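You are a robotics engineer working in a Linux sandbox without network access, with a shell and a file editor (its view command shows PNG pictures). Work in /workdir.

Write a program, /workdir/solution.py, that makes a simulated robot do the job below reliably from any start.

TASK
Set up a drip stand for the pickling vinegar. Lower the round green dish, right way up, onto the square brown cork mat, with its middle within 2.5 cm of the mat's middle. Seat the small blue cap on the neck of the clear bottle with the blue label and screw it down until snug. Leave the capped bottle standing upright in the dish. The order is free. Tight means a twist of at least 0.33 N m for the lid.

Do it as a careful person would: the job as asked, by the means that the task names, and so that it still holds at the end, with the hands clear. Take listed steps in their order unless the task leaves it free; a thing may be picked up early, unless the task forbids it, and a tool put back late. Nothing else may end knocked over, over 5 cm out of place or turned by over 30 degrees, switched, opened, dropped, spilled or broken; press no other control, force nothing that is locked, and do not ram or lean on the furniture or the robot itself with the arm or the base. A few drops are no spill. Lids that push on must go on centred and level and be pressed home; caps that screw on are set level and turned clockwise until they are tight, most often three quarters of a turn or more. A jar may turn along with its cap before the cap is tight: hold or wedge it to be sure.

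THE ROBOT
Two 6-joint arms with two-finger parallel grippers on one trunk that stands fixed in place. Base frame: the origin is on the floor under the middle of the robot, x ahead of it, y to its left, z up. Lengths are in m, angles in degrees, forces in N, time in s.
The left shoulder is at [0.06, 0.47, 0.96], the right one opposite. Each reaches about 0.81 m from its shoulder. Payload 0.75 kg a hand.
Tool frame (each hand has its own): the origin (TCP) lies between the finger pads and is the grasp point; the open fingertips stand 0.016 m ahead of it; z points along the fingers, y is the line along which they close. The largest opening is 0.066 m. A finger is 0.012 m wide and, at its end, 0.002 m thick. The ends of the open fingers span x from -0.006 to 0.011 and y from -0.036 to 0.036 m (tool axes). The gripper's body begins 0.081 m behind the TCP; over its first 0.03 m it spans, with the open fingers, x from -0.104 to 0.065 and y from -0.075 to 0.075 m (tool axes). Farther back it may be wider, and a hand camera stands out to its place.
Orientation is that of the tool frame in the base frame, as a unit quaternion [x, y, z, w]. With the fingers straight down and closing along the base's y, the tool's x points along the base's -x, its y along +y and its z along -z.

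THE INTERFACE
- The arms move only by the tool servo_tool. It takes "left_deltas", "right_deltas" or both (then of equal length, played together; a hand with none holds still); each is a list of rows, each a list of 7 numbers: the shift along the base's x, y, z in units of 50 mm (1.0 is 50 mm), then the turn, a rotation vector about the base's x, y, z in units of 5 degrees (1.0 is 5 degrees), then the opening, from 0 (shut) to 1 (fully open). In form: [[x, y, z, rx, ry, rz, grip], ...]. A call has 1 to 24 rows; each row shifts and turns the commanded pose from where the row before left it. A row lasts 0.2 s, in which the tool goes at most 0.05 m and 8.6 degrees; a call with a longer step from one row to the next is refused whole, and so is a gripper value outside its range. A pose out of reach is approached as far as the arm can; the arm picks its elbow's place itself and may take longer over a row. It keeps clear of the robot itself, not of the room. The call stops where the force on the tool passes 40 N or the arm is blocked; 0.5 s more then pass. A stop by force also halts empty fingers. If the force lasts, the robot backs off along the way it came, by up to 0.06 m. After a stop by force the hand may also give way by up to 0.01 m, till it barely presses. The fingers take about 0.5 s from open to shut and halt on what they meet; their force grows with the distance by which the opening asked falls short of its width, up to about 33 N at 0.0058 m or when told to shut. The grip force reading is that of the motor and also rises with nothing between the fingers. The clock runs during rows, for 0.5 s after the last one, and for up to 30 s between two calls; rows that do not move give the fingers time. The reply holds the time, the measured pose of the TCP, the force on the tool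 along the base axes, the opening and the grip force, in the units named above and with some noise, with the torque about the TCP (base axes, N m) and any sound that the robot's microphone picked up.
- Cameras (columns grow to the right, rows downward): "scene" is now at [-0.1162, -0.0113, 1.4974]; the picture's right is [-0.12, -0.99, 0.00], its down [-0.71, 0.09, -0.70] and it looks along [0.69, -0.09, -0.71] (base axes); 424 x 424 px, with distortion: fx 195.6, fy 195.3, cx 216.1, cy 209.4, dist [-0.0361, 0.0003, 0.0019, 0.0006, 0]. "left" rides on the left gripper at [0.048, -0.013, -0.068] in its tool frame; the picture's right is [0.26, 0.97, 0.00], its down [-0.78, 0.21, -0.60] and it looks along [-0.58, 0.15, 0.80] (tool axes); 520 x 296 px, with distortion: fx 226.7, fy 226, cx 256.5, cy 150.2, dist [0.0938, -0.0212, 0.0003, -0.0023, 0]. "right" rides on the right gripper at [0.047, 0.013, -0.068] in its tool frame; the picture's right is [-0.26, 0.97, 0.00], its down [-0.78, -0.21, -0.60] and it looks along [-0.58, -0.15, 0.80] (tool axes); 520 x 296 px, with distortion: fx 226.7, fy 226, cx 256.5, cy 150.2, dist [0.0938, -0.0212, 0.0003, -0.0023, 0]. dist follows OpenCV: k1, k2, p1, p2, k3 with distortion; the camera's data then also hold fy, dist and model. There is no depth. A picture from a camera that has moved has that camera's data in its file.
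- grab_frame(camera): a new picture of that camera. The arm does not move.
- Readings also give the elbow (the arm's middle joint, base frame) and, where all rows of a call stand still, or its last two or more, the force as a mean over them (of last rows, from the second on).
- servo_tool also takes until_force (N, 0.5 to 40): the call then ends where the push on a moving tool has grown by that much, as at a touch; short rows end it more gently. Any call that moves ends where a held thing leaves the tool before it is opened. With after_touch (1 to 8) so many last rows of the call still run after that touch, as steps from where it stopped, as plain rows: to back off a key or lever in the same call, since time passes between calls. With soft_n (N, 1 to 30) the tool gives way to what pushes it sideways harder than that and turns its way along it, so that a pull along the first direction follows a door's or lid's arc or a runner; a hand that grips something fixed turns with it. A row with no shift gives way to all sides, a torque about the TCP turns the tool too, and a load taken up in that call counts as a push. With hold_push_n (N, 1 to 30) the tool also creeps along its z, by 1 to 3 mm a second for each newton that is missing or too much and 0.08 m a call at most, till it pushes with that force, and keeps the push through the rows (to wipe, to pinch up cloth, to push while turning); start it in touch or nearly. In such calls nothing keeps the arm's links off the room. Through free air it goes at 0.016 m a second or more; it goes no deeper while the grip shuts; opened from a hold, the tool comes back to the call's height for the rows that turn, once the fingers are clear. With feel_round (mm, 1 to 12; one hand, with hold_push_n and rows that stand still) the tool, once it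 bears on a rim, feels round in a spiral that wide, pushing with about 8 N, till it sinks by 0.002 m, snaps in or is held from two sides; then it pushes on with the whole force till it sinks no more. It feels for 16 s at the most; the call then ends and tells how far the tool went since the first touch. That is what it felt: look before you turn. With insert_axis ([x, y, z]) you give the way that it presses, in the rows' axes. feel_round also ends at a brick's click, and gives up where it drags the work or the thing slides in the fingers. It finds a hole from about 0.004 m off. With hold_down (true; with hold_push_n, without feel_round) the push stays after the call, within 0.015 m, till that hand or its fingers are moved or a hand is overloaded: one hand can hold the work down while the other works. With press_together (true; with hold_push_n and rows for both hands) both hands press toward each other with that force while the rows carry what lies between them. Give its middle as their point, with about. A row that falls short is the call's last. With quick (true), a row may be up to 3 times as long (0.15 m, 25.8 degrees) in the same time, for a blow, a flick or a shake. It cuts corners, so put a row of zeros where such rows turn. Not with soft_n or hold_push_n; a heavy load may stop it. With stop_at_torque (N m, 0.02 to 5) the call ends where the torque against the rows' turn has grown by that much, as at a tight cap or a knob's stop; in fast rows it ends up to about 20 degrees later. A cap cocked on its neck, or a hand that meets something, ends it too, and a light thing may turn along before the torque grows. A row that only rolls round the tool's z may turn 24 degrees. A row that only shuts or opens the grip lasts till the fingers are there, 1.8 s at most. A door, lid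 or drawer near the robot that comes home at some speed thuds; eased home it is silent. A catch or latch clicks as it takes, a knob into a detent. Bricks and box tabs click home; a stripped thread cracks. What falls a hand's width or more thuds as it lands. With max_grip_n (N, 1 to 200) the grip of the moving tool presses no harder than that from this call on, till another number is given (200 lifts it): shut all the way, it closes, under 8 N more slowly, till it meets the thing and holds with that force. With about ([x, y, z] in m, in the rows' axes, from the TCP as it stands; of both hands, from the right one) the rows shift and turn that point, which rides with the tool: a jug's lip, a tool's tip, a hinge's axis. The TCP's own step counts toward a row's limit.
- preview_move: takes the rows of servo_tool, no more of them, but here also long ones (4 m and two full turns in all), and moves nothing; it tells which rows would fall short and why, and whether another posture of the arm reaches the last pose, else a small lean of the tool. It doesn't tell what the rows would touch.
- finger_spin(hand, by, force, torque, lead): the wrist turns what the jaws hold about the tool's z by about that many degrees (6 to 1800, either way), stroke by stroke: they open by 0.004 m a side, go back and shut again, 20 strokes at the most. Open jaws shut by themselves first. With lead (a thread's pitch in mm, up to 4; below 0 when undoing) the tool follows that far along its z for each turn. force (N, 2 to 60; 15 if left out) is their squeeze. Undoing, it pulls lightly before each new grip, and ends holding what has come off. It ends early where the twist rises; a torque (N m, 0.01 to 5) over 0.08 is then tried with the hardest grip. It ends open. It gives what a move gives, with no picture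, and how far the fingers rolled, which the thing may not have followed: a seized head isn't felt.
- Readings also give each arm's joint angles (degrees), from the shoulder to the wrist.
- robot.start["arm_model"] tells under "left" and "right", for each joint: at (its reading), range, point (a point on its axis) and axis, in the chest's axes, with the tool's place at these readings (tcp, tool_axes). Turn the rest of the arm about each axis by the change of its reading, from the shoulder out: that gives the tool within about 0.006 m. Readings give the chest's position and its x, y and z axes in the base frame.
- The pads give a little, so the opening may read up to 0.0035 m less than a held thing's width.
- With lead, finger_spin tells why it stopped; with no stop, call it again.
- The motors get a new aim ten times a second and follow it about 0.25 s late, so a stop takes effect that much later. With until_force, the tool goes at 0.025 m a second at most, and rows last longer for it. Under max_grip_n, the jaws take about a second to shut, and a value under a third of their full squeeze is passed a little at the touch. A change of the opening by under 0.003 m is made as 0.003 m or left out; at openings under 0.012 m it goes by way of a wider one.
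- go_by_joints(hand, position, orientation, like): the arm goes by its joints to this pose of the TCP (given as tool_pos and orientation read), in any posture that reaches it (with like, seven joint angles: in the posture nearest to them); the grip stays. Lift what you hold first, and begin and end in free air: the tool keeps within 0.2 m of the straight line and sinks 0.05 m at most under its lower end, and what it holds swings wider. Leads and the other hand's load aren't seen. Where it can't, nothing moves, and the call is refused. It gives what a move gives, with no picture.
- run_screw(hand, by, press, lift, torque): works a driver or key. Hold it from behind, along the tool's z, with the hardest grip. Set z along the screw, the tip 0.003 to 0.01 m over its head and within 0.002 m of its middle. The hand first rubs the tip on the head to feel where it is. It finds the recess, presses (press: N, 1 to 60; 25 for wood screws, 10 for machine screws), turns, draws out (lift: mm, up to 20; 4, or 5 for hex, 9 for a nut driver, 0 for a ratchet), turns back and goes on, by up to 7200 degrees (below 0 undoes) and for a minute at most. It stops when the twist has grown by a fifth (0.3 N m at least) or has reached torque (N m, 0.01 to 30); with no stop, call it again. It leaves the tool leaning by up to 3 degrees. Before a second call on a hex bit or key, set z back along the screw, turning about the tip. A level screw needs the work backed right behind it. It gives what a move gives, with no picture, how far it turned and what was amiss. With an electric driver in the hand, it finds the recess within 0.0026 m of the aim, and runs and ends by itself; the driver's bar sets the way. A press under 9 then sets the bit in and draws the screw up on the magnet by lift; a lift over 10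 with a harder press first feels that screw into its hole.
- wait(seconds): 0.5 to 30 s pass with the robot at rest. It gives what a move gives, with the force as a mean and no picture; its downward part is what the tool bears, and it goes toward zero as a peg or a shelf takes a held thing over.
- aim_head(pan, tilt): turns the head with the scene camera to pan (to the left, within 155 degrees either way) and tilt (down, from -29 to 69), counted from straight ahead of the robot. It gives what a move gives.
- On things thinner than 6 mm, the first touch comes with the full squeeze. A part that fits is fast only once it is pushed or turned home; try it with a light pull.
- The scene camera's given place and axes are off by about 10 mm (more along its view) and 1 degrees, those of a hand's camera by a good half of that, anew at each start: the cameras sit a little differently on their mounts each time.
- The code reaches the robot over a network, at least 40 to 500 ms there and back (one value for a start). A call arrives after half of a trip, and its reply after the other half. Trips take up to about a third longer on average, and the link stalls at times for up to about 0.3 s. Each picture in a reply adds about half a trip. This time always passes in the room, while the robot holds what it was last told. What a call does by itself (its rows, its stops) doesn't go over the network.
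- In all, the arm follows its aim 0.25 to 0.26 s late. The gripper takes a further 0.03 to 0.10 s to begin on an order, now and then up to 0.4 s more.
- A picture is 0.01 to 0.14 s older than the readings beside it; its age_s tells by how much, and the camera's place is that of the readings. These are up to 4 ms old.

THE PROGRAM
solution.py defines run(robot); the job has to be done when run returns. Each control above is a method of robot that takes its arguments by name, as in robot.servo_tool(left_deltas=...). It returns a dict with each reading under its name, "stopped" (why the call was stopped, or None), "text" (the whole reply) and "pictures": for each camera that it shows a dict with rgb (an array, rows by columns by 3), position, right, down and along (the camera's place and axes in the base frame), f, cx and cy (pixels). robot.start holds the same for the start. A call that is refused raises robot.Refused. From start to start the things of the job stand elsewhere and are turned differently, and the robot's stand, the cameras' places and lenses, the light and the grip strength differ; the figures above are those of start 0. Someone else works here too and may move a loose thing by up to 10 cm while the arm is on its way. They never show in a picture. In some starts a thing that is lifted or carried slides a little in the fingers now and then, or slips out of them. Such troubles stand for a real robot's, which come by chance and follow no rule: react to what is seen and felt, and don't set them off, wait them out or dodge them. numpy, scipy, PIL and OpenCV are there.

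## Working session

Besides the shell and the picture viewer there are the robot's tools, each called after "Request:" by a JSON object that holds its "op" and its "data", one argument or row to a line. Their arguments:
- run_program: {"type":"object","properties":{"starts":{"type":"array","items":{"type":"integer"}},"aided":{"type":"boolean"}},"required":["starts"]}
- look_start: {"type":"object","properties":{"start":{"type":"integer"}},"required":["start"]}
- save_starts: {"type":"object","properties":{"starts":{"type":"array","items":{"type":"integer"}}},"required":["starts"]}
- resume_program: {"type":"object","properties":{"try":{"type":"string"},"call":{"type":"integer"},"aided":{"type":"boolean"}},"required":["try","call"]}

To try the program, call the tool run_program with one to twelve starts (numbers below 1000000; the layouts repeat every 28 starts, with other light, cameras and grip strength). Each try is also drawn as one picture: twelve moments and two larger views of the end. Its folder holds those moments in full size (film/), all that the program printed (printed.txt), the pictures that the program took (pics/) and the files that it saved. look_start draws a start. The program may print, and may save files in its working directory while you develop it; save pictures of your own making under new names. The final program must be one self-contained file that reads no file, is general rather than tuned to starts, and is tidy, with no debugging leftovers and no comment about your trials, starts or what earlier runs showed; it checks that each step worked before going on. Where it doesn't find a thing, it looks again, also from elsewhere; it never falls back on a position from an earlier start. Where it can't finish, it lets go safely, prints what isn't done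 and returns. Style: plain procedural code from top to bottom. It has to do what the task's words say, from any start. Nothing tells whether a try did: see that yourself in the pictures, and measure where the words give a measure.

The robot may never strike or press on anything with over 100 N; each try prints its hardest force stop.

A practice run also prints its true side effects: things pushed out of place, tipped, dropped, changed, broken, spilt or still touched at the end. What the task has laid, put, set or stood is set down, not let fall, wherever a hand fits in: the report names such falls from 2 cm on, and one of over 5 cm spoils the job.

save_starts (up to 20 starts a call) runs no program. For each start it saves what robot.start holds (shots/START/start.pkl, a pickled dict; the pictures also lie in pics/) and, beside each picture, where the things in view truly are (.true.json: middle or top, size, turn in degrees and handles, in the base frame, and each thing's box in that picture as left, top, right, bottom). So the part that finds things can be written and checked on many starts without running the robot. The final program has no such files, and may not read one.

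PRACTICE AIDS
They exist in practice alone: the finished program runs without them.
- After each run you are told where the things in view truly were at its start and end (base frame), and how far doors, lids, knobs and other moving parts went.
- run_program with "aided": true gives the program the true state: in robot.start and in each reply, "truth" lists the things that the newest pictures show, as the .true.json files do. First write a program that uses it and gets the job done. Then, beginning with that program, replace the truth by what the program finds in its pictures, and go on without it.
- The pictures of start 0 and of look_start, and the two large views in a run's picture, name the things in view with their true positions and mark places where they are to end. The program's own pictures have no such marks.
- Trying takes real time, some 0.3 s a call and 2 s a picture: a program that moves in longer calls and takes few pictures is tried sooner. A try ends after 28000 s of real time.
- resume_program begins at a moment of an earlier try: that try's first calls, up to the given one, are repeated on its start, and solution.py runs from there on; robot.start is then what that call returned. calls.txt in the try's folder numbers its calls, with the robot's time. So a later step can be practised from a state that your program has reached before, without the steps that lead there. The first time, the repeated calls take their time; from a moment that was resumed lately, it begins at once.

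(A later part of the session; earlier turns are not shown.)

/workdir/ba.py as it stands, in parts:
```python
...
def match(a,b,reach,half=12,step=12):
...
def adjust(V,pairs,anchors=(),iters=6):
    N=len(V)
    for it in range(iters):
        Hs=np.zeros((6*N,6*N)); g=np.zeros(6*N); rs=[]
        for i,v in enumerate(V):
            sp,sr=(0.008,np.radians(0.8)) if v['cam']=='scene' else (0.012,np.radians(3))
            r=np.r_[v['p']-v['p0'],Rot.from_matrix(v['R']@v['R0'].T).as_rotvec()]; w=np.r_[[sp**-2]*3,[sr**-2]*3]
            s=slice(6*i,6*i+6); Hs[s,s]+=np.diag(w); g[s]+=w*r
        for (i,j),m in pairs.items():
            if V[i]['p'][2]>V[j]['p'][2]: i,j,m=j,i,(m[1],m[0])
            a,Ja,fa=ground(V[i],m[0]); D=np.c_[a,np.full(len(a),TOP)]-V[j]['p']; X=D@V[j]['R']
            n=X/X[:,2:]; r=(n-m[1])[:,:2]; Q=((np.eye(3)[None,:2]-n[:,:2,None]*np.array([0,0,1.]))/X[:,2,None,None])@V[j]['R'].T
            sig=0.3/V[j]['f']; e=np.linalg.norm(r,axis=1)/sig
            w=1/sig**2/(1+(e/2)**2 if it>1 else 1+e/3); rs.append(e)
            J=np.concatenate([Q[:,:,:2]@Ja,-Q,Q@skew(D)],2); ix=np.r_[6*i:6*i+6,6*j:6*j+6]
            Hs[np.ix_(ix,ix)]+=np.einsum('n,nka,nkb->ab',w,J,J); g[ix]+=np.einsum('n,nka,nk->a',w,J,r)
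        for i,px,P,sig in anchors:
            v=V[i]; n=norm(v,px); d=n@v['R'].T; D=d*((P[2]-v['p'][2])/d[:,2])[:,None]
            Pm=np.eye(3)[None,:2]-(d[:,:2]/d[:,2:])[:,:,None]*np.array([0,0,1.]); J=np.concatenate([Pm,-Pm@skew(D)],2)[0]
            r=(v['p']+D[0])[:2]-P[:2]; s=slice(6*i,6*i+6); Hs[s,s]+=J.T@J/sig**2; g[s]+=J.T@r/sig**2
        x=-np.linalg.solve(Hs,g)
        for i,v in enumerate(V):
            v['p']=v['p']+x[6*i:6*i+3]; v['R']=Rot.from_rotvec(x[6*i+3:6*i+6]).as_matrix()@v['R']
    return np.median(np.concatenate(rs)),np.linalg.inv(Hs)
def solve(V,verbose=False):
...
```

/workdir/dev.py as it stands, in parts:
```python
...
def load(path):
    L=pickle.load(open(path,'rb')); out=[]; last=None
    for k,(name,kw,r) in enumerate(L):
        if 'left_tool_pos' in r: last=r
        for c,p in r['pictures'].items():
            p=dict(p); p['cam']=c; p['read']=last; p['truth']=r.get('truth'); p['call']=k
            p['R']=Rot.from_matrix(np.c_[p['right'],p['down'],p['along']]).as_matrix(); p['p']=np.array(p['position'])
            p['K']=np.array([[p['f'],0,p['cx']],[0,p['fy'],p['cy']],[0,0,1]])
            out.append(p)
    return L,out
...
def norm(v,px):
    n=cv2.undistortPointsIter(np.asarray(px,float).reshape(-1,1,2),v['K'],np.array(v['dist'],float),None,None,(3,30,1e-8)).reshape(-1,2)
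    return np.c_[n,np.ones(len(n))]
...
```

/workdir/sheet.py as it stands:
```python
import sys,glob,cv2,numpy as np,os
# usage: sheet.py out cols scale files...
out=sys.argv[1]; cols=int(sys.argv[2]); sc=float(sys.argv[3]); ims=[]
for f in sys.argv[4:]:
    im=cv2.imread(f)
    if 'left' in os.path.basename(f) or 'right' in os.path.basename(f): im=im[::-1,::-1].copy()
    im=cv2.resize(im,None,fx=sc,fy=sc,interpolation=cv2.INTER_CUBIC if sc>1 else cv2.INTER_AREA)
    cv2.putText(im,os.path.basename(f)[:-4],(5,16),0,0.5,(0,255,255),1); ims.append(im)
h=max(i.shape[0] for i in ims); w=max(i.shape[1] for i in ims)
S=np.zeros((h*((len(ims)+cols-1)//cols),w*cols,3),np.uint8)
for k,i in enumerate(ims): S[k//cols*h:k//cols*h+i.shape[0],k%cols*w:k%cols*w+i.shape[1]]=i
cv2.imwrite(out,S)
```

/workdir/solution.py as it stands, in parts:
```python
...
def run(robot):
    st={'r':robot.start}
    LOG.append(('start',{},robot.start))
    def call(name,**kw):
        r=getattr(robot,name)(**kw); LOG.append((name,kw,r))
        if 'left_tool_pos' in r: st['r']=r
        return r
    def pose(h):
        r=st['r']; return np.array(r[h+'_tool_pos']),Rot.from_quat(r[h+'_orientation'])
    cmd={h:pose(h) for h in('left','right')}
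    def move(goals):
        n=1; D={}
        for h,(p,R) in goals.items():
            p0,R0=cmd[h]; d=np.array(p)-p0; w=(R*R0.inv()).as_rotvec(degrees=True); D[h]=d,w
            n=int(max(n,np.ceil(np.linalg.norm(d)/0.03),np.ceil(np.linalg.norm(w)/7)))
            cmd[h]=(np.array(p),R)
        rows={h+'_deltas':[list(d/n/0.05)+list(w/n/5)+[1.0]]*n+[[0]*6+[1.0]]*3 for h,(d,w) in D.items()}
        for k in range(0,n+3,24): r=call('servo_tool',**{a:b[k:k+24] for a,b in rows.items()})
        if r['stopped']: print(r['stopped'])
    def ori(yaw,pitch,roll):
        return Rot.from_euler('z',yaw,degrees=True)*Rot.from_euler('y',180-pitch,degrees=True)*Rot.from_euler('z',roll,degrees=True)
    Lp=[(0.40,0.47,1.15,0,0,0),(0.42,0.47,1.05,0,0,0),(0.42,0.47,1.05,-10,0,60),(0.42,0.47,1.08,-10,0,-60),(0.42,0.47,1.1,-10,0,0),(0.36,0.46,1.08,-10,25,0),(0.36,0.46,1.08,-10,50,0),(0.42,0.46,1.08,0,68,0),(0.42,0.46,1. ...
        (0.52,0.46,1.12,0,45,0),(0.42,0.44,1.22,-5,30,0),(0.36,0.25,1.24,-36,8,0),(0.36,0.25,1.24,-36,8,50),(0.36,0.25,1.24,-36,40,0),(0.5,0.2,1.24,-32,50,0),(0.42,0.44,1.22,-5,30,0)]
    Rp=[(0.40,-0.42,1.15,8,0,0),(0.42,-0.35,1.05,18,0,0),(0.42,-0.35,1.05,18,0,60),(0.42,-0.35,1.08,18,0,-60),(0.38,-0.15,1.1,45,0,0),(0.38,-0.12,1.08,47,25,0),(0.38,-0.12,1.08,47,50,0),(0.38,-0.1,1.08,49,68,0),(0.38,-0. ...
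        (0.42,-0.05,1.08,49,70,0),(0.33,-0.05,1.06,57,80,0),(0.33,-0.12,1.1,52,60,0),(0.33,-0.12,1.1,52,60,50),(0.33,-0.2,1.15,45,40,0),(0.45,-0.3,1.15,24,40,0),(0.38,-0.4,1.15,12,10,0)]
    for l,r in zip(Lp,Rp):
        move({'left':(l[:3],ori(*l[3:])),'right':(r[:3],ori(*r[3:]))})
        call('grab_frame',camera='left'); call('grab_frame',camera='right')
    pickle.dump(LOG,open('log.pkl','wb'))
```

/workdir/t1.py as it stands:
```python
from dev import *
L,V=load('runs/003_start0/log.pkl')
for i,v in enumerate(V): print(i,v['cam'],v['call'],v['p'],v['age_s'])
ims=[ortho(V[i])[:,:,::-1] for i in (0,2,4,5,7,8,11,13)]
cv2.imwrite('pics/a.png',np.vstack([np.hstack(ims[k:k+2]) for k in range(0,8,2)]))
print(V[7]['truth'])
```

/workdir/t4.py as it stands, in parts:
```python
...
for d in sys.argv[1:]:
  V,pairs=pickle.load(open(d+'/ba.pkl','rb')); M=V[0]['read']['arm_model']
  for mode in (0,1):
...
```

```bash
cd /workdir; mkdir -p src
cat > src/a_head.py <<'E'
"""Drip stand: screw the cap on the bottle, put the dish on the mat, stand the bottle in the dish.

Lengths are in metres and angles in degrees. Poses are true poses in the base frame:
the arms' readings are corrected by a calibration made on the counter's grain.
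"""
import cv2
import numpy as np
from scipy.spatial.transform import Rotation

# The counter and the things of the job.
TOP = 0.91
MAT_SIDE, MAT_THICK = 0.19, 0.006
DISH_RADIUS, DISH_FOOT, DISH_HEIGHT, DISH_FLOOR = 0.058, 0.042, 0.041, 0.004
CAP_RADIUS, CAP_HEIGHT = 0.016, 0.018
BOTTLE_RADIUS, BOTTLE_HEIGHT = 0.033, 0.233
RING_RADIUS, RING_HEIGHT = 0.016, 0.211

# The robot.
HANDS = ("left", "right")
SHOULDER = {"left": np.array([0.06, 0.47, 0.96]), "right": np.array([0.06, -0.47, 0.96])}
JOINTS = [0, 1, 3, 4, 5, 6]
OPENING = 0.066
UP = np.array([0.0, 0.0, 1.0])

# What the program knows as it goes.
state = {}


class GiveUp(Exception):
    """A step cannot be finished."""


E
cat > src/b_kin.py <<'E'
# ---------------------------------------------------------------- geometry and kinematics

def turn(vector):
    """Rotation matrix of a rotation vector in radians."""
    return cv2.Rodrigues(np.asarray(vector, float))[0]


def turn_vector(matrix):
    return Rotation.from_matrix(matrix).as_rotvec()


def skew(v):
    return np.cross(np.eye(3), np.asarray(v)[..., None, :])


def at(xy, z):
    return np.array([xy[0], xy[1], z])


def gap(a, b):
    """Distance of two places, seen from above."""
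    return np.linalg.norm(np.asarray(a)[..., :2] - np.asarray(b)[..., :2], axis=-1)


def heading(hand, place):
    """Level unit vector from the hand's shoulder toward a place."""
    return at(place[:2] - SHOULDER[hand][:2], 0.0) / gap(place, SHOULDER[hand])


def facing(hand, place, pitch, roll=0.0):
    """Tool axes in the arm's own plane: pitch 0 points down, 90 away from the shoulder."""
    way = heading(hand, place)
    yaw = np.degrees(np.arctan2(way[1], way[0]))
    return Rotation.from_euler("ZYZ", [yaw, 180.0 - pitch, roll], degrees=True).as_matrix()


def forward(hand, joints):
    """Tool place, tool axes and the 6 x 6 Jacobian at these joint angles (radians)."""
    model = state["model"][hand]
    rotation, shift = np.eye(3), at([0.0, 0.0], SHOULDER[hand][2])
    points, axes = [], []
    for j, angle in zip(JOINTS, joints):
        axis = rotation @ model["axis"][j]
        axis /= np.linalg.norm(axis)
        point = rotation @ model["point"][j] + shift
        step = turn(axis * (angle - np.radians(model["at"][j])))
        rotation, shift = step @ rotation, step @ (shift - point) + point
        points.append(point)
        axes.append(axis)
    place = rotation @ model["tcp"] + shift
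    tool = rotation @ Rotation.from_matrix(np.transpose(model["tool_axes"])).as_matrix()
    return place, tool, np.vstack([np.cross(axes, place - np.array(points)).T, np.transpose(axes)])


def inverse(hand, place, tool):
    """Joint angles for a pose, elbow up and forearm unrolled; None where it is out of reach."""
    wrist = place - 0.2 * tool[:, 2] - SHOULDER[hand]
    span = np.linalg.norm(wrist)
    if not 0.15 < span < 0.601:
        return None
    rise, bend = np.arcsin(wrist[2] / span), np.arccos(span / 0.606)
    waist = np.arctan2(wrist[1], wrist[0]) * np.sign(state["model"][hand]["axis"][0][2])
    tilt = rise - bend - np.arctan2(tool[2, 2], tool[:2, 2] @ wrist[:2] / np.linalg.norm(wrist[:2]))
    joints = np.array([waist, 1.37 - rise - bend, 2 * bend + 0.2, 0.0, tilt, 0.0])
    for _ in range(60):
        p, axes, jacobian = forward(hand, joints)
        miss = np.r_[place - p, turn_vector(tool @ axes.T)]
        if np.linalg.norm(miss) < 1e-5:
            limits = np.radians(state["model"][hand]["range"])[JOINTS]
            inside = np.all((joints > limits[:, 0]) & (joints < limits[:, 1]))
            return joints if inside else None
        step = np.linalg.solve(jacobian.T @ jacobian + 1e-5 * np.eye(6), jacobian.T @ miss)
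        joints = joints + step * min(1.0, 0.4 / np.abs(step).max())
    return None


def read_joints(hand):
    return np.radians(state["reply"][hand + "_joint angles"])[JOINTS]


def read_pose(hand):
    reply = state["reply"]
    return np.array(reply[hand + "_tool_pos"]), Rotation.from_quat(reply[hand + "_orientation"]).as_matrix()


def corrected(hand, joints, place, axes):
    """Where a pose that rides on the hand truly is, given the joints' offsets."""
    p0, r0, _ = forward(hand, joints)
    p1, r1, _ = forward(hand, joints + state["offsets"][hand])
    return p1 + r1 @ r0.T @ (place - p0), r1 @ r0.T @ axes


def tool_pose(hand):
    return corrected(hand, read_joints(hand), *read_pose(hand))


E
cat > src/c_motion.py <<'E'
# ---------------------------------------------------------------- moving

def call(control, **arguments):
    reply = getattr(state["robot"], control)(**arguments)
    if "left_tool_pos" in reply:
        state["reply"] = reply
    return reply


def resync(hand):
    """Take the hand's reading as its command, after a call that ended somewhere of its own."""
    state["command"][hand] = read_pose(hand)


def as_read(hand, place, tool):
    """The pose that the hand reads when it truly is at this one, and its joint readings there."""
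    joints = inverse(hand, place, tool)
    if joints is None:
        raise GiveUp(f"the {hand} hand cannot reach {np.round(place, 3)}")
    joints = joints - state["offsets"][hand]
    return (*forward(hand, joints)[:2], joints)


def play(goals, step=0.03, rest=0, **options):
    """Take each hand's command along a straight line to its goal; true if no row was cut."""
    ways = {hand: np.r_[place - state["command"][hand][0],
                        np.degrees(turn_vector(tool @ state["command"][hand][1].T))]
            for hand, (place, tool) in goals.items()}
    count = max(int(max(np.linalg.norm(way[:3]) / step, np.linalg.norm(way[3:]) / min(7.0, 300 * step))) + 1
                for way in ways.values())
    rows = {}
    for hand, way in ways.items():
        row = np.r_[way[:3] / 0.05, way[3:] / 5.0] / count
        grip = [state["grip"][hand]]
        rows[hand + "_deltas"] = [row.tolist() + grip] * count + [[0.0] * 6 + grip] * rest
    for first in range(0, count + rest, 24):
        reply = call("servo_tool", **{name: r[first:first + 24] for name, r in rows.items()}, **options)
        if reply["stopped"] or "out of reach" in reply["text"]:
            for hand in goals:
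                resync(hand)
            return False
    state["command"].update(goals)
    return True


def move(hand, place, tool, step=0.03, **options):
    return play({hand: as_read(hand, place, tool)[:2]}, step, **options)


def set_grip(hand, width, **options):
    state["grip"][hand] = float(np.clip(width / OPENING, 0.0, 1.0))
    play({hand: state["command"][hand]}, rest=2, **options)
    return state["reply"][hand + "_gripper_width"]


E
cat > src/d_calib.py <<'E'
# ---------------------------------------------------------------- cameras and their calibration

CELL = 0.002
GRID = np.stack(np.meshgrid(np.arange(0.18, 0.86, CELL), np.arange(-0.66, 0.72, CELL), [TOP],
                            indexing="ij"), -1)[:, :, 0]
CAMERAS = ("left", "right", "scene")


def modelled_pose(view):
    """The camera's place and axes: as given, with the joints' and the mount's offsets put in."""
    place, axes = view["given"]
    if view["camera"] in HANDS:
        place, axes = corrected(view["camera"], view["joints"], place, axes)
    mount = state["mounts"][view["camera"]]
    return place + axes @ mount[:3], axes @ turn(mount[3:])


def as_view(camera, picture):
    axes = np.column_stack([picture["right"], picture["down"], picture["along"]])
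    view = {"camera": camera, "rgb": np.ascontiguousarray(picture["rgb"]),
            "given": (np.array(picture["position"]), Rotation.from_matrix(axes).as_matrix()),
            "joints": read_joints(camera) if camera in HANDS else None,
            "focal": np.array([picture["f"], picture.get("fy", picture["f"])]),
            "centre": np.array([picture["cx"], picture["cy"]]),
            "dist": np.array(picture.get("dist", np.zeros(5)), float)}
    view["place"], view["axes"] = modelled_pose(view)
    return view


def look(camera):
    return as_view(camera, call("grab_frame", camera=camera)["pictures"][camera])


def project(view, points):
    """Pixels (column, row) of points; far outside the picture for those it cannot show."""
    local = (points - view["place"]) @ view["axes"]
    depth = np.maximum(local[..., 2], 1e-6)
    x, y = local[..., 0] / depth, local[..., 1] / depth
    unseen = x * x + y * y > 3.0
    x, y = np.where(unseen, 0.0, x), np.where(unseen, 0.0, y)
    k1, k2, p1, p2, k3 = view["dist"]
    r2 = x * x + y * y
    gain = 1 + r2 * (k1 + r2 * (k2 + r2 * k3))
    pixels = np.stack([x * gain + 2 * p1 * x * y + p2 * (r2 + 2 * x * x),
                       y * gain + 2 * p2 * x * y + p1 * (r2 + 2 * y * y)], -1)
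    return np.where(unseen[..., None], -1e4, pixels * view["focal"] + view["centre"])


def sample(image, pixels, outside=0.0):
    """The image's values at an array of pixels of any shape."""
    flat = pixels.reshape(-1, 2).astype(np.float32)
    padded = np.zeros((len(flat) // 1024 + 1, 1024, 2), np.float32)
    padded.reshape(-1, 2)[:len(flat)] = flat
    values = cv2.remap(image, padded, None, cv2.INTER_LINEAR, borderValue=[outside] * 4)
    return values.reshape(-1, *image.shape[2:])[:len(flat)].reshape(pixels.shape[:-1] + image.shape[2:])


def blur(image, sigma):
    return cv2.GaussianBlur(image, (0, 0), sigma)


def grain_from_above(view):
    """The counter's grain redrawn from above with even contrast, and where it is usable."""
    red, green, blue = np.moveaxis(blur(view["rgb"].astype(np.float32), 2.0) + 1.0, -1, 0)
    stone = (red > 60) & (green > 0.6 * red) & (green < 1.08 * red) & (blue < 1.05 * red)
    stone = cv2.erode(stone.astype(np.float32), np.ones((5, 5), np.uint8))
    pixels = project(view, GRID)
    footprint = ((GRID - view["place"]) ** 2).sum(-1) / (view["place"][2] - TOP) / view["focal"][0]
    usable = ((sample(stone, pixels) > 0.9) & (footprint < 0.011)).astype(np.float32)
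    grey = sample(blur(np.log(view["rgb"].astype(np.float32).mean(2) + 10.0), 0.5), pixels) * usable
    grain = usable * (blur(grey, 1.0) / (blur(usable, 1.0) + 1e-4) - blur(grey, 3.5) / (blur(usable, 3.5) + 1e-4))
    return grain / np.sqrt(blur(grain * grain, 5.0) / (blur(usable, 5.0) + 1e-3) + 1e-5), usable


def match_grain(first, second, reach, half=12):
    """Rays of two views, each in its camera's axes, that meet the same spots of the counter."""
    (a, usable_a), (b, usable_b) = first["grain"], second["grain"]
    size = 2 * half + 1
    good = (cv2.blur(usable_a, (size, size)) > 0.9) & (cv2.blur(usable_b, (size, size)) > (0.9 if reach < 6 else 0.5))
    b = cv2.copyMakeBorder(b, reach, reach, reach, reach, cv2.BORDER_CONSTANT, value=0)
    found = []
    for i, j in np.argwhere(good[half:-half:half, half:-half:half]) * half:
        score = cv2.matchTemplate(b[i:i + size + 2 * reach, j:j + size + 2 * reach],
                                  a[i:i + size, j:j + size], cv2.TM_CCORR) / size ** 2
        r, c = np.unravel_index(score.argmax(), score.shape)
        if score[r, c] > 0.3 and min(r, c) > 0 and max(r, c) < 2 * reach:
            dr, dc = [0.5 * (s[0] - s[2]) / (s[0] - 2 * s[1] + s[2] - 1e-9)
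                      for s in (score[r - 1:r + 2, c], score[r, c - 1:c + 2])]
            found.append([i, j, i + r + dr - reach, j + c + dc - reach])
    if len(found) < 10:
        return None
    cells = np.array(found, float) + half
    _, agree = cv2.findHomography(cells[:, :2], cells[:, 2:], cv2.RANSAC, 1.5 if reach > 5 else 1.0)
    if agree is None or agree.sum() < min(16, max(10, 0.5 * len(cells))):
        return None
    rays = []
    for view, spots in ((first, cells[agree.ravel() > 0, :2]), (second, cells[agree.ravel() > 0, 2:])):
        local = (GRID[0, 0] + np.c_[spots * CELL, np.zeros(len(spots))] - view["place"]) @ view["axes"]
        rays.append(local / local[:, 2:])
    return rays


def transfer_error(first, second, rays_a, rays_b):
    """Pixel errors of matches carried over the counter, with their Jacobian in both poses."""
    way = rays_a @ first["axes"].T
    way *= ((TOP - first["place"][2]) / way[:, 2])[:, None]
    slide = np.eye(3) - (way / way[:, 2:])[:, :, None] * UP
    back = first["place"] + way - second["place"]
    local = back @ second["axes"]
    rays = local / local[:, 2:]
    lens = (np.eye(3)[:2] - rays[:, :2, None] * UP) / local[:, 2, None, None] @ second["axes"].T
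    jacobian = np.concatenate([lens @ slide, -lens @ slide @ skew(way), -lens, lens @ skew(back)], 2)
    return (rays - rays_b)[:, :2] * second["focal"][0], jacobian * second["focal"][0]


def adjust(views, matches):
    """Fit the views' poses, the joints' offsets and the cameras' mounts to the matches."""
    hand_spread = np.r_[np.radians([1.2, 0.4, 0.6, 3.0, 2.0, 3.0]), [0.005] * 3, np.radians([0.4] * 3)]
    spread = np.r_[hand_spread, hand_spread, [1e-6] * 6, [0.008] * 3, np.radians([0.8] * 3)]
    size = 36 + 6 * len(views)
    for sweep in range(7):
        known = np.concatenate([np.r_[state["offsets"][c], state["mounts"][c]] for c in CAMERAS])
        normal, slope = np.zeros((size, size)), np.zeros(size)
        normal[:36, :36], slope[:36] = np.diag(spread ** -2.0), known * spread ** -2.0
        for i, view in enumerate(views):
            camera = view["camera"]
            place, axes = modelled_pose(view)
            jacobian = np.zeros((6, 18))
            if camera in HANDS:
                tool, _, arm = forward(camera, view["joints"] + state["offsets"][camera])
                jacobian[:, :6] = -np.vstack([arm[:3] - skew(place - tool) @ arm[3:], arm[3:]])
            jacobian[:3, 6:9] = jacobian[3:, 9:12] = -axes
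            jacobian[:, 12:] = np.eye(6)
            miss = np.r_[view["place"] - place, turn_vector(view["axes"] @ axes.T)]
            weight = np.repeat([0.0005, np.radians(0.06)], 3) ** -2.0
            weight /= 1.0 + miss ** 2 @ weight / 30.0
            index = np.r_[12 * CAMERAS.index(camera) + np.arange(12), 36 + 6 * i + np.arange(6)]
            normal[np.ix_(index, index)] += jacobian.T * weight @ jacobian
            slope[index] += jacobian.T * weight @ miss
        for i, j, rays_i, rays_j in matches:
            miss, jacobian = transfer_error(views[i], views[j], rays_i, rays_j)
            error = np.linalg.norm(miss, axis=1) / 0.4
            weight = 0.4 ** -2.0 / (1.0 + (error / 3.0 if sweep < 3 else error ** 2 / 2.0))
            index = 36 + np.r_[6 * i + np.arange(6), 6 * j + np.arange(6)]
            normal[np.ix_(index, index)] += np.einsum("n,nka,nkb->ab", weight, jacobian, jacobian)
            slope[index] += np.einsum("n,nka,nk->a", weight, jacobian, miss)
        change = -np.linalg.solve(normal, slope)
        for camera, values in zip(CAMERAS, (known + change[:36]).reshape(3, 12)):
            state["offsets"][camera], state["mounts"][camera] = values[:6], values[6:]
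        for view, values in zip(views, change[36:].reshape(-1, 6)):
            view["place"], view["axes"] = view["place"] + values[:3], turn(values[3:]) @ view["axes"]


def fit_views(views):
    """Calibrate on these views; returns how many of each camera's views could be tied in."""
    for reach in (32, 10, 3, 3):
        for view in views:
            view["grain"] = grain_from_above(view)
        pairs = set()
        for i, view in enumerate(views):
            shared = [np.vdot(view["grain"][1], other["grain"][1]) * (other is not view) for other in views]
            for j in np.argsort(shared)[-5:]:
                pairs.add(tuple(sorted((i, j), key=lambda k: (views[k]["place"][2], k))))
        matches = [(i, j, *rays) for i, j in sorted(pairs)
                   if i != j and (rays := match_grain(views[i], views[j], reach))]
        adjust(views, matches)
    tied = {k for match in matches for k in match[:2]}
    return {camera: sum(views[k]["camera"] == camera for k in tied) for camera in CAMERAS}


def calibrate():
    """Photograph the counter from several postures, high over the things, and fit the errors."""
    views = [as_view(camera, picture) for camera, picture in state["reply"]["pictures"].items()]
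    for x, y, z, pitch, roll in ((0.41, 0.47, 1.10, 0, 70), (0.41, 0.47, 1.10, 0, -70), (0.40, 0.47, 1.11, 45, 0),
                                 (0.30, 0.40, 1.22, 15, 50), (0.44, 0.22, 1.23, 30, 30), (0.42, 0.22, 1.23, 20, -40),
                                 (0.33, 0.30, 1.21, 3, 0), (0.30, 0.47, 1.20, 0, 0)):
        goals = {}
        for hand, side in zip(HANDS, (1.0, -1.0)):
            place = np.array([x, side * y, z])
            goals[hand] = (place, facing(hand, place, pitch, side * roll))
        play(goals, rest=4)
        views += [look(hand) for hand in HANDS]
    views.append(look("scene"))
    tied = fit_views(views)
    if min(tied["left"], tied["right"]) < 5 or not tied["scene"]:
        raise GiveUp("the cameras could not be calibrated on the counter")


def begin(robot):
    state.clear()
    state.update(robot=robot, reply=robot.start, model=robot.start["arm_model"], command={},
                 grip={hand: 1.0 for hand in HANDS},
                 offsets={camera: np.zeros(6) for camera in CAMERAS},
                 mounts={camera: np.zeros(6) for camera in CAMERAS})
    for hand in HANDS:
        resync(hand)


E
cat > src/z_dbg.py <<'E'


# ---- development wrapper
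import pickle, traceback
LOG = []
class Spy:
    def __init__(self, robot):
        self.robot = robot; self.start = robot.start; self.Refused = robot.Refused
        LOG.append(('start', {}, robot.start))
    def __getattr__(self, name):
        def f(**kw):
            r = getattr(self.robot, name)(**kw); LOG.append((name, kw, r)); return r
        return f
def odd(r):
    return [l for l in r['text'].split('\n') if not l.startswith(('left_', 'right_', 't:', 'chest', 'head', 'left joints', 'right joints'))]
_out = []
def note(*a):
    _out.append(f"[{len(LOG)-1}] " + ' '.join(str(np.round(x, 4)) if isinstance(x, (np.ndarray, float)) else str(x) for x in a))
def truth(name, fresh=True):
    r = call('grab_frame', camera='scene') if fresh else LOG[-1][2]
    for o in r.get('truth', []):
        if o['name'] == name and 'centre' in o and not (name == 'lid' and max(o.get('size', [0])) > 0.05):
            return o
_run = run
def run(robot):
    np.set_printoptions(suppress=True, linewidth=200)
    try:
        _run(Spy(robot))
    except Exception:
        note(traceback.format_exc()); print(traceback.format_exc())
    finally:
        open('notes.txt', 'w').write('\n'.join(_out) + '\n')
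        pickle.dump(LOG, open('log.pkl', 'wb'))
        pickle.dump({k: v for k, v in state.items() if k != 'robot'}, open('state.pkl', 'wb'))
E
cat > t5.py <<'E'
import sys,time,pickle
exec(''.join(open('src/'+f).read() for f in ('a_head.py','b_kin.py','c_motion.py','d_calib.py')))
np.set_printoptions(precision=2,suppress=True,linewidth=160)
class Rb: pass
for d in sys.argv[1:]:
    L=pickle.load(open(d+'/log.pkl','rb')); rb=Rb(); rb.start=L[0][2]; begin(rb); views=[]
    for n,kw,r in L:
        if 'left_tool_pos' in r: state['reply']=r
        views+=[as_view(c,p) for c,p in r['pictures'].items()]
    views=views[:19]
    t=time.time(); print(d,fit_views(views),time.time()-t)
    for c in CAMERAS: print(c,np.degrees(state['offsets'][c]),state['mounts'][c][:3]*1000,np.degrees(state['mounts'][c][3:]))
for h,s in zip(HANDS,(1,-1)):
  for x, y, z, pitch, roll in ((0.41, 0.47, 1.10, 0, 70), (0.41, 0.47, 1.10, 0, -70), (0.40, 0.47, 1.11, 45, 0),
                                 (0.30, 0.40, 1.22, 15, 50), (0.44, 0.22, 1.23, 30, 30), (0.42, 0.22, 1.23, 20, -40),
                                 (0.33, 0.30, 1.21, 3, 0), (0.30, 0.47, 1.20, 0, 0),(0.39,-0.21,1.11,100,0),(0.34,0.1,1.11,100,0),(0.39,0.21,1.17,0,0)):
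    p=np.array([x,y*s,z]); q=inverse(h,p,facing(h,p,pitch,roll*s)); print(h,None if q is None else np.degrees(q))
E
python3 t5.py runs/004_start1 runs/004_start2
```

```text
runs/004_start1 {'left': 9, 'right': 9, 'scene': 1} 9.623707294464111
left [ 0.29 -0.15  0.24 -2.68  2.03  0.3 ] [-2.65 -1.2  -5.15] [0.48 0.18 0.15]
right [ 1.83  0.3  -0.46 -3.37 -0.21 -3.42] [ 3.91 -2.05  4.42] [0.61 0.45 0.2 ]
scene [0. 0. 0. 0. 0. 0.] [ 7.22 -2.39  5.65] [ 0.2  -0.45 -0.23]
runs/004_start2 {'left': 9, 'right': 9, 'scene': 1} 9.194318294525146
left [-2.21 -0.2   0.44  5.72 -1.52 -5.19] [-5.42 -5.33  1.27] [-0.29 -0.18 -0.  ]
right [-1.04 -0.56  0.47  4.43 -2.5  -0.26] [-1.39 -2.66 -4.82] [-0.02  0.02  0.  ]
scene [0. 0. 0. 0. 0. 0.] [ 1.37 -1.55  3.11] [0.01 0.03 0.59]
left [  0.02  -1.35  83.99  -0.04  97.37 -70.04]
left [-0.   -1.34 83.98  0.05 97.37 69.95]
left [  0.01 -30.53 120.02  -0.    45.55  -0.04]
left [ 16.28 -22.49  81.83  -0.04 105.68 -50.04]
left [ 33.35   7.24  52.12  -0.02  90.67 -30.04]
left [ 34.78  14.13  38.69   0.03 107.21  39.96]
left [ 32.21  -2.33  62.93   0.   116.44  -0.04]
left [  0.01 -16.44  79.66   0.   116.81  -0.04]
left [ 64.12  47.75  50.34   0.01 -18.05  -0.05]
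left [ 52.9   -4.84 133.77   0.01 -48.89  -0.05]
left [ 38.24  20.24  40.02   0.   119.78  -0.04]
right [  0.02  -1.34  83.97  -0.04  97.38 -70.03]
right [-0.01 -1.36 84.    0.05 97.38 69.95]
right [ -0.   -30.56 120.05   0.01  45.56  -0.05]
right [ 16.29 -22.48  81.81  -0.04 105.69 -50.03]
right [ 33.35   7.26  52.07  -0.02  90.7  -30.04]
right [ 34.77  14.14  38.65   0.04 107.24  39.96]
right [ 32.19  -2.32  62.9    0.   116.46  -0.05]
right [ -0.   -16.43  79.65   0.   116.83  -0.05]
right [ 64.11  47.73  50.37  -0.01 -18.07  -0.03]
right [ 52.88  -4.88 133.83  -0.   -48.91  -0.04]
right [ 38.23  20.29  39.92   0.   119.83  -0.05]
```

```bash
cd /workdir; cat > off.py <<'E'
import sys,time,pickle,glob,os
for f in sorted(glob.glob('src/[a-w]_*.py')): exec(compile(open(f).read(),f,'exec'))
np.set_printoptions(precision=4,suppress=True,linewidth=160)
def note(*a): print(*a)
class Rb: pass
def load(d,calibrated=True):
    L=pickle.load(open(d+'/log.pkl','rb')); rb=Rb(); rb.start=L[0][2]; begin(rb); views=[]
    if calibrated and os.path.exists(d+'/state.pkl'):
        s=pickle.load(open(d+'/state.pkl','rb')); state['offsets']=s['offsets']; state['mounts']=s['mounts']
    for k,(n,kw,r) in enumerate(L):
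        if 'left_tool_pos' in r: state['reply']=r
        for c,p in r['pictures'].items():
            v=as_view(c,p); v['call']=k; v['truth']=r.get('truth'); v['reply']=state['reply']; views.append(v)
    return L,views
def tr(v,name):
    for o in v['truth'] or []:
        if o['name']==name and 'centre' in o and not (name=='lid' and max(o['size'])>0.05): return o
def circ(c,r,n=48):
    a=np.linspace(0,2*np.pi,n); return np.array(c)+r*np.c_[np.cos(a),np.sin(a),0*a]
def crop(v,centre,half,sc,lines=(),gamma=1.0):
    c=project(v,np.array(centre,float)); M=np.array([[sc,0,(half-c[0])*sc],[0,sc,(half-c[1])*sc]])
    im=cv2.warpAffine(v['rgb'][:,:,::-1],M,(int(2*half*sc),)*2,flags=cv2.INTER_CUBIC)
    im=(255*(im/255.)**gamma).astype(np.uint8)
    for P,col in lines:
        px=project(v,P)@M[:,:2].T+M[:,2]
        if abs(px).max()<1e4: cv2.polylines(im,[np.round(px*16).astype(np.int32)],False,col,1,cv2.LINE_AA,4)
    if v['camera']!='scene': im=im[::-1,::-1].copy()
    cv2.putText(im,f"{v.get('call','')} {v['camera']}",(3,14),0,0.5,(0,255,255),1)
    return im
def sheet(ims,cols,out='pics/a.png'):
    h=max(i.shape[0] for i in ims); w=max(i.shape[1] for i in ims)
    S=np.zeros((h*((len(ims)+cols-1)//cols),w*cols,3),np.uint8)
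    for k,i in enumerate(ims): S[k//cols*h:k//cols*h+i.shape[0],k%cols*w:k%cols*w+i.shape[1]]=i
    cv2.imwrite(out,S)
E
cat > t6.py <<'E'
from off import *
L,V=load('runs/003_start0'); print(fit_views(V[:17]))
for c in CAMERAS: print(c,np.degrees(state['offsets'][c]),state['mounts'][c][:3]*1000,np.degrees(state['mounts'][c][3:]))
V[17]['place'],V[17]['axes']=modelled_pose(V[17])
pickle.dump({k:v for k,v in state.items() if k!='robot'},open('runs/003_start0/state.pkl','wb'))
b=np.array([0.477,0.176])
# side view resampled on the plane through the bottle's axis
ims=[]
for i in (17,16,15,10):
    v=V[i]; w=at(b-v['place'][:2],0); w/=np.linalg.norm(w); s=np.cross(w,UP)
    S,Z=np.meshgrid(np.arange(-0.045,0.045,0.00025),np.arange(0.25,-0.005,-0.00025))
    P=at(b,TOP)+S[...,None]*s+Z[...,None]*UP
    im=sample(v['rgb'],project(v,P))[:,:,::-1]; im=(255*(im/255.)**0.6).astype(np.uint8).copy()
    for z in range(0,250,10): cv2.line(im,(0,(250-z)*4),(25,(250-z)*4),(0,255,0),1); cv2.putText(im,str(z),(0,(250-z)*4),0,0.4,(0,255,255),1)
    for x in range(-40,41,10): cv2.line(im,((x+45)*4,0),((x+45)*4,40),(0,255,0),1)
    ims.append(im)
sheet(ims,4)
E
python3 t6.py
```

```text
{'left': 9, 'right': 7, 'scene': 1}
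left [ 0.3832  0.156  -0.1298  0.2744 -1.4022  2.4954] [-4.6973 -6.8282  5.201 ] [-0.1112 -0.252  -0.2106]
right [-1.0277 -0.1155  0.3839  1.5044  0.0344 -0.527 ] [ 1.2413 -0.9229  3.4564] [ 0.5961 -0.0385 -0.0463]
scene [0. 0. 0. 0. 0. 0.] [ 7.5008  4.9449 -8.049 ] [-0.5213  0.554   0.1716]
```

View /workdir/pics/a.png

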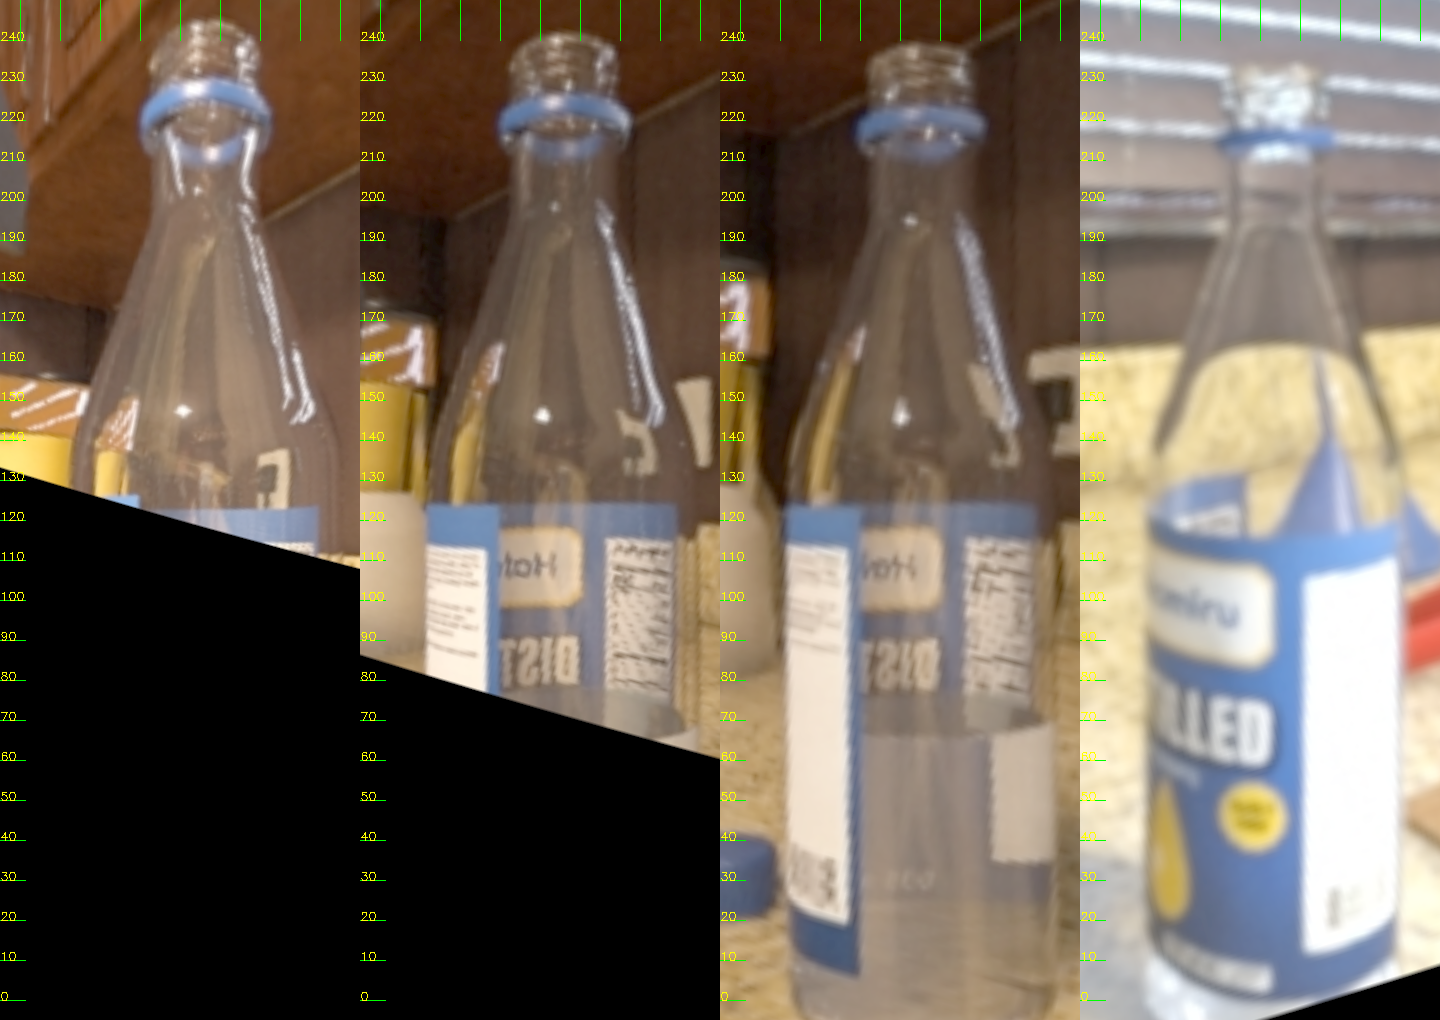

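```bash
cd /workdir; cat > t7.py <<'E'
from off import *
ims=[]
for d in ('runs/004_start1','runs/004_start2'):
  L,V=load(d); fit_views(V[:19])
  for i in (5,6):
    v=V[i]; state['reply']=v['reply']; p,R=tool_pose(v['camera']); v['place'],v['axes']=modelled_pose(v)
    print(v['camera'],(v['place']-p)@R)
    for y in (0.033,-0.033):
        X,Z=np.meshgrid(np.arange(-0.04,0.04,0.00025),np.arange(-0.07,0.03,0.00025))
        P=p+np.stack([X,X*0+y,Z],-1)@R.T
        im=sample(v['rgb'],project(v,P))[:,:,::-1]; im=(255*(im/255.)**0.5).astype(np.uint8).copy()
        for z in range(-70,30,10): cv2.line(im,(0,(z+70)*4),(320,(z+70)*4),(0,160,0),1); cv2.putText(im,str(z),(0,(z+70)*4),0,0.4,(0,255,255),1)
        for x in range(-40,41,10): cv2.line(im,((x+40)*4,0),((x+40)*4,400),(0,160,0) if x else (0,0,255),1)
        ims.append(im)
sheet(ims,4)
E
python3 t7.py
```

```text
left [ 0.0508 -0.0174 -0.0718]
right [ 0.0461  0.0161 -0.0632]
left [ 0.0508 -0.0182 -0.0641]
right [ 0.0528  0.0134 -0.0705]
```

View /workdir/pics/a.png

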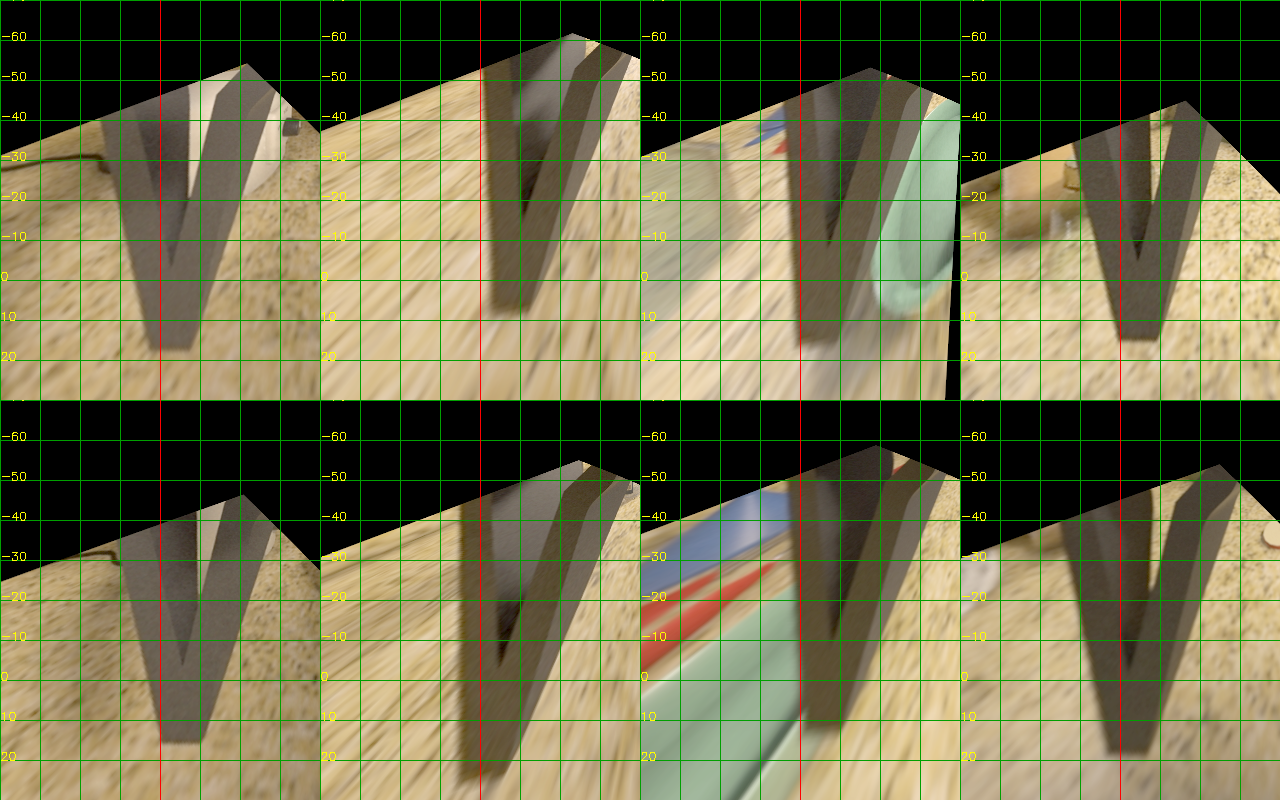

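```bash
cd /workdir; cat > build.sh <<'E'
#!/bin/bash
# build.sh [exp file]: dev build; build.sh final: the deliverable
cd /workdir
if [ "$1" = final ]; then cat src/[a-x]_*.py > solution.py; 
elif [ -n "$1" ]; then cat src/[a-w]_*.py $1 src/z_dbg.py > solution.py
else cat src/[a-x]_*.py src/z_dbg.py > solution.py; fi
python3 -m py_compile solution.py && echo built
E
chmod +x build.sh
cat > exp1.py <<'E'
def settle(hand, place, tool, tol=0.001, tries=6, gain=1.0):
    for k in range(tries):
        p, R = tool_pose(hand)
        miss, twist = place - p, turn_vector(tool @ R.T)
        note('settle', hand, k, np.round(miss * 1000, 1), np.round(np.degrees(twist), 2), state['reply'][hand + '_ft_force'])
        if np.linalg.norm(miss) < tol and np.linalg.norm(twist) < np.radians(0.6): return
        cp, cR = state['command'][hand]
        play({hand: (cp + gain * miss, turn(gain * twist) @ cR)}, rest=1)

def show(name):
    o = truth(name); note(name, o['centre'], 'tilt', o['tilt'], 'yaw', o['yaw'], o['foot_top_z']); return np.array(o['centre'])

def run(robot):
    begin(robot); calibrate()
    for c in CAMERAS: note(c, np.degrees(state['offsets'][c]), state['mounts'][c][:3] * 1000, np.degrees(state['mounts'][c][3:]))
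    b = show('condiment bottle'); c = show('lid')
    R = facing('right', b, 100); G = at(b, TOP + 0.200) - R @ [0.003, 0, 0.005]
    pre = G - heading('right', b) * 0.09
    mid = at(pre - heading('right', b) * 0.08, 1.2)
    move('right', mid, facing('right', mid, 30))
    p, S, q = as_read('right', pre, R)
    like = np.zeros(7); like[JOINTS] = np.degrees(q)
    r = call('go_by_joints', hand='right', position=p.tolist(), orientation=Rotation.from_matrix(S).as_quat().tolist(), like=like.tolist())
    note(odd(r), r['right_joint angles'], like); state['command']['right'] = (p, S)
    settle('right', pre, R); look('right')
    move('right', G, R, step=0.015); settle('right', G, R); look('right')
    note('grip', set_grip('right', 0.0), state['reply']['right_grasp_force']); look('right'); show('condiment bottle')
    note('pose', tool_pose('right')[0] - G)
    cp, cR = state['command']['right']
    play({'right': (cp + UP * 0.025, cR)}, step=0.01, rest=2); note('lift', tool_pose('right')[0] - G, state['reply']['right_ft_force']); show('condiment bottle')
    W = np.array([0.345, 0.18, 0]); R = facing('right', W, 100); G = at(W, TOP + 0.200) - R @ [0.003, 0, 0.005]
    settle('right', tool_pose('right')[0] * [1, 1, 0] + UP * (G[2] + 0.015), facing('right', b, 100), tries=3)
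    move('right', G + UP * 0.025, R, step=0.012); settle('right', G + UP * 0.012, R); show('condiment bottle')
    settle('right', G, R, tries=4); show('condiment bottle')
    # cap
    R = facing('left', c, 0); C = at(c, TOP + 0.0185)
    move('left', C + UP * 0.06, R); settle('left', C + UP * 0.05, R); look('left')
    set_grip('left', 0.05)
    move('left', C + UP * 0.008, R, step=0.01); settle('left', C, R, gain=0.8); look('left')
    note('grip', set_grip('left', 0.0), state['reply']['left_grasp_force']); look('left'); show('lid'); note('tcp', tool_pose('left')[0])
    move('left', C + UP * 0.05, R, step=0.02); show('lid'); note('tcp', tool_pose('left')[0]); look('left')
    move('left', at(C, 1.19), R)
    R = facing('left', W, 0); N = at(W, TOP + BOTTLE_HEIGHT + 0.0185)
    note('reach', move('left', N + UP * 0.02, R), odd(state['reply'])); settle('left', N + UP * 0.008, R); look('left'); look('right'); show('lid'); show('condiment bottle'); note('tcp', tool_pose('left')[0])
E
./build.sh exp1.py
```

```text
built
```

Request:
{"op": "run_program", "data": {
  "starts": [12],
  "aided": true
}}

```text
start 12: the program ran to its end; ended at 50 s after 30 calls; force stops 0; side effects: none; picture: runs/005_start12/film.png
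truly, at the start (base frame, m): nut dish middle [0.385, -0.245, 0.93], turned 155.0 degrees; cork trivet middle [0.426, -0.049, 0.913], turned 90.0 degrees; condiment bottle middle [0.382, 0.153, 1.026], turned 132.0 degrees; nut dish top [0.385, -0.245, 0.914], turned 155.0 degrees; apple ring middle [0.31, -0.53, 0.913], turned -90.0 degrees; apple ring middle [0.385, -0.53, 0.913], turned -90.0 degrees; lid middle [0.37, 0.32, 0.919], turned -90.0 degrees; apple ring middle [0.46, -0.53, 0.913], turned -90.0 degrees; popping corn cup middle [0.34, 0.7, 0.94], turned -90.0 degrees; lid middle [0.63, -0.485, 0.999], turned -90.0 degrees; screw-top jelly jar middle [0.63, -0.485, 0.956], turned -90.0 degrees; popper switch middle [0.463, 0.78, 0.954], turned to 0.0 degrees (shut 0.0, open 60.0); pint canning jar middle [0.6, -0.255, 0.971], turned -90.0 degrees; dehydrator top tray middle [0.597, -0.76, 1.077], slid to 0.0 (shut 0.0, open 0.19); popper hood middle [0.548, 0.819, 1.169], turned to -0.0 degrees (shut 0.0, open 100.0); jar cabinet right drawer middle [0.462, 0.474, 0.755], slid to 0.0 (shut 0.0, open 0.368)
truly, at the end (base frame, m): nut dish middle [0.385, -0.245, 0.93], turned 155.0 degrees; cork trivet middle [0.426, -0.049, 0.913], turned 90.0 degrees; condiment bottle middle [0.382, 0.153, 1.026], turned 132.0 degrees; nut dish top [0.385, -0.245, 0.914], turned 155.0 degrees; lid middle [0.37, 0.32, 0.919], turned -90.0 degrees; popping corn cup middle [0.34, 0.7, 0.94], turned -90.0 degrees; tongs middle [0.586, -0.039, 0.925], turned -80.0 degrees; popper switch middle [0.463, 0.78, 0.954], turned to 0.0 degrees (shut 0.0, open 60.0); popper hood middle [0.548, 0.819, 1.169], turned to -0.0 degrees (shut 0.0, open 100.0)
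truly, parts that move: popper switch turns from 0 (shut) to 60 (open) degrees: 0 at the start, 0 to 0 on the way, 0 at the end; dehydrator top tray slides from 0 (shut) to 190 (open) mm: 0 at the start, 0 to 0 on the way, 0 at the end; popper hood turns from 0 (shut) to 100 (open) degrees: -0 at the start, -0 to -0 on the way, -0 at the end; jar cabinet right drawer slides from 0 (shut) to 368 (open) mm: 0 at the start, 0 to 0 on the way, 0 at the end; window cabinet right drawer slides from 0 (shut) to 368 (open) mm: 0 at the start, 0 to 0 on the way, 0 at the end; blind slat turns from 0 (shut) to 72 (open) degrees: 0 at the start, 0 to 0 on the way, 0 at the end; blind slat turns from 0 (shut) to 72 (open) degrees: 0 at the start, 0 to 0 on the way, 0 at the end; blind slat turns from 0 (shut) to 72 (open) degrees: 0 at the start, 0 to 0 on the way, 0 at the end
Traceback (most recent call last):
  File "solution.py", line 453, in run
    _run(Spy(robot))
    ~~~~^^^^^^^^^^^^
  File "solution.py", line 404, in run
    r = call('go_by_joints', hand='right', position=p.tolist(), orientation=Rotation.from_matrix(S).as_quat().tolist(), like=like.tolist())
  File "solution.py", line 132, in call
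    reply = getattr(state["robot"], control)(**arguments)
  File "solution.py", line 437, in f
    r = getattr(self.robot, name)(**kw); LOG.append((name, kw, r)); return r
Refused: it found no way there; nothing moved
```

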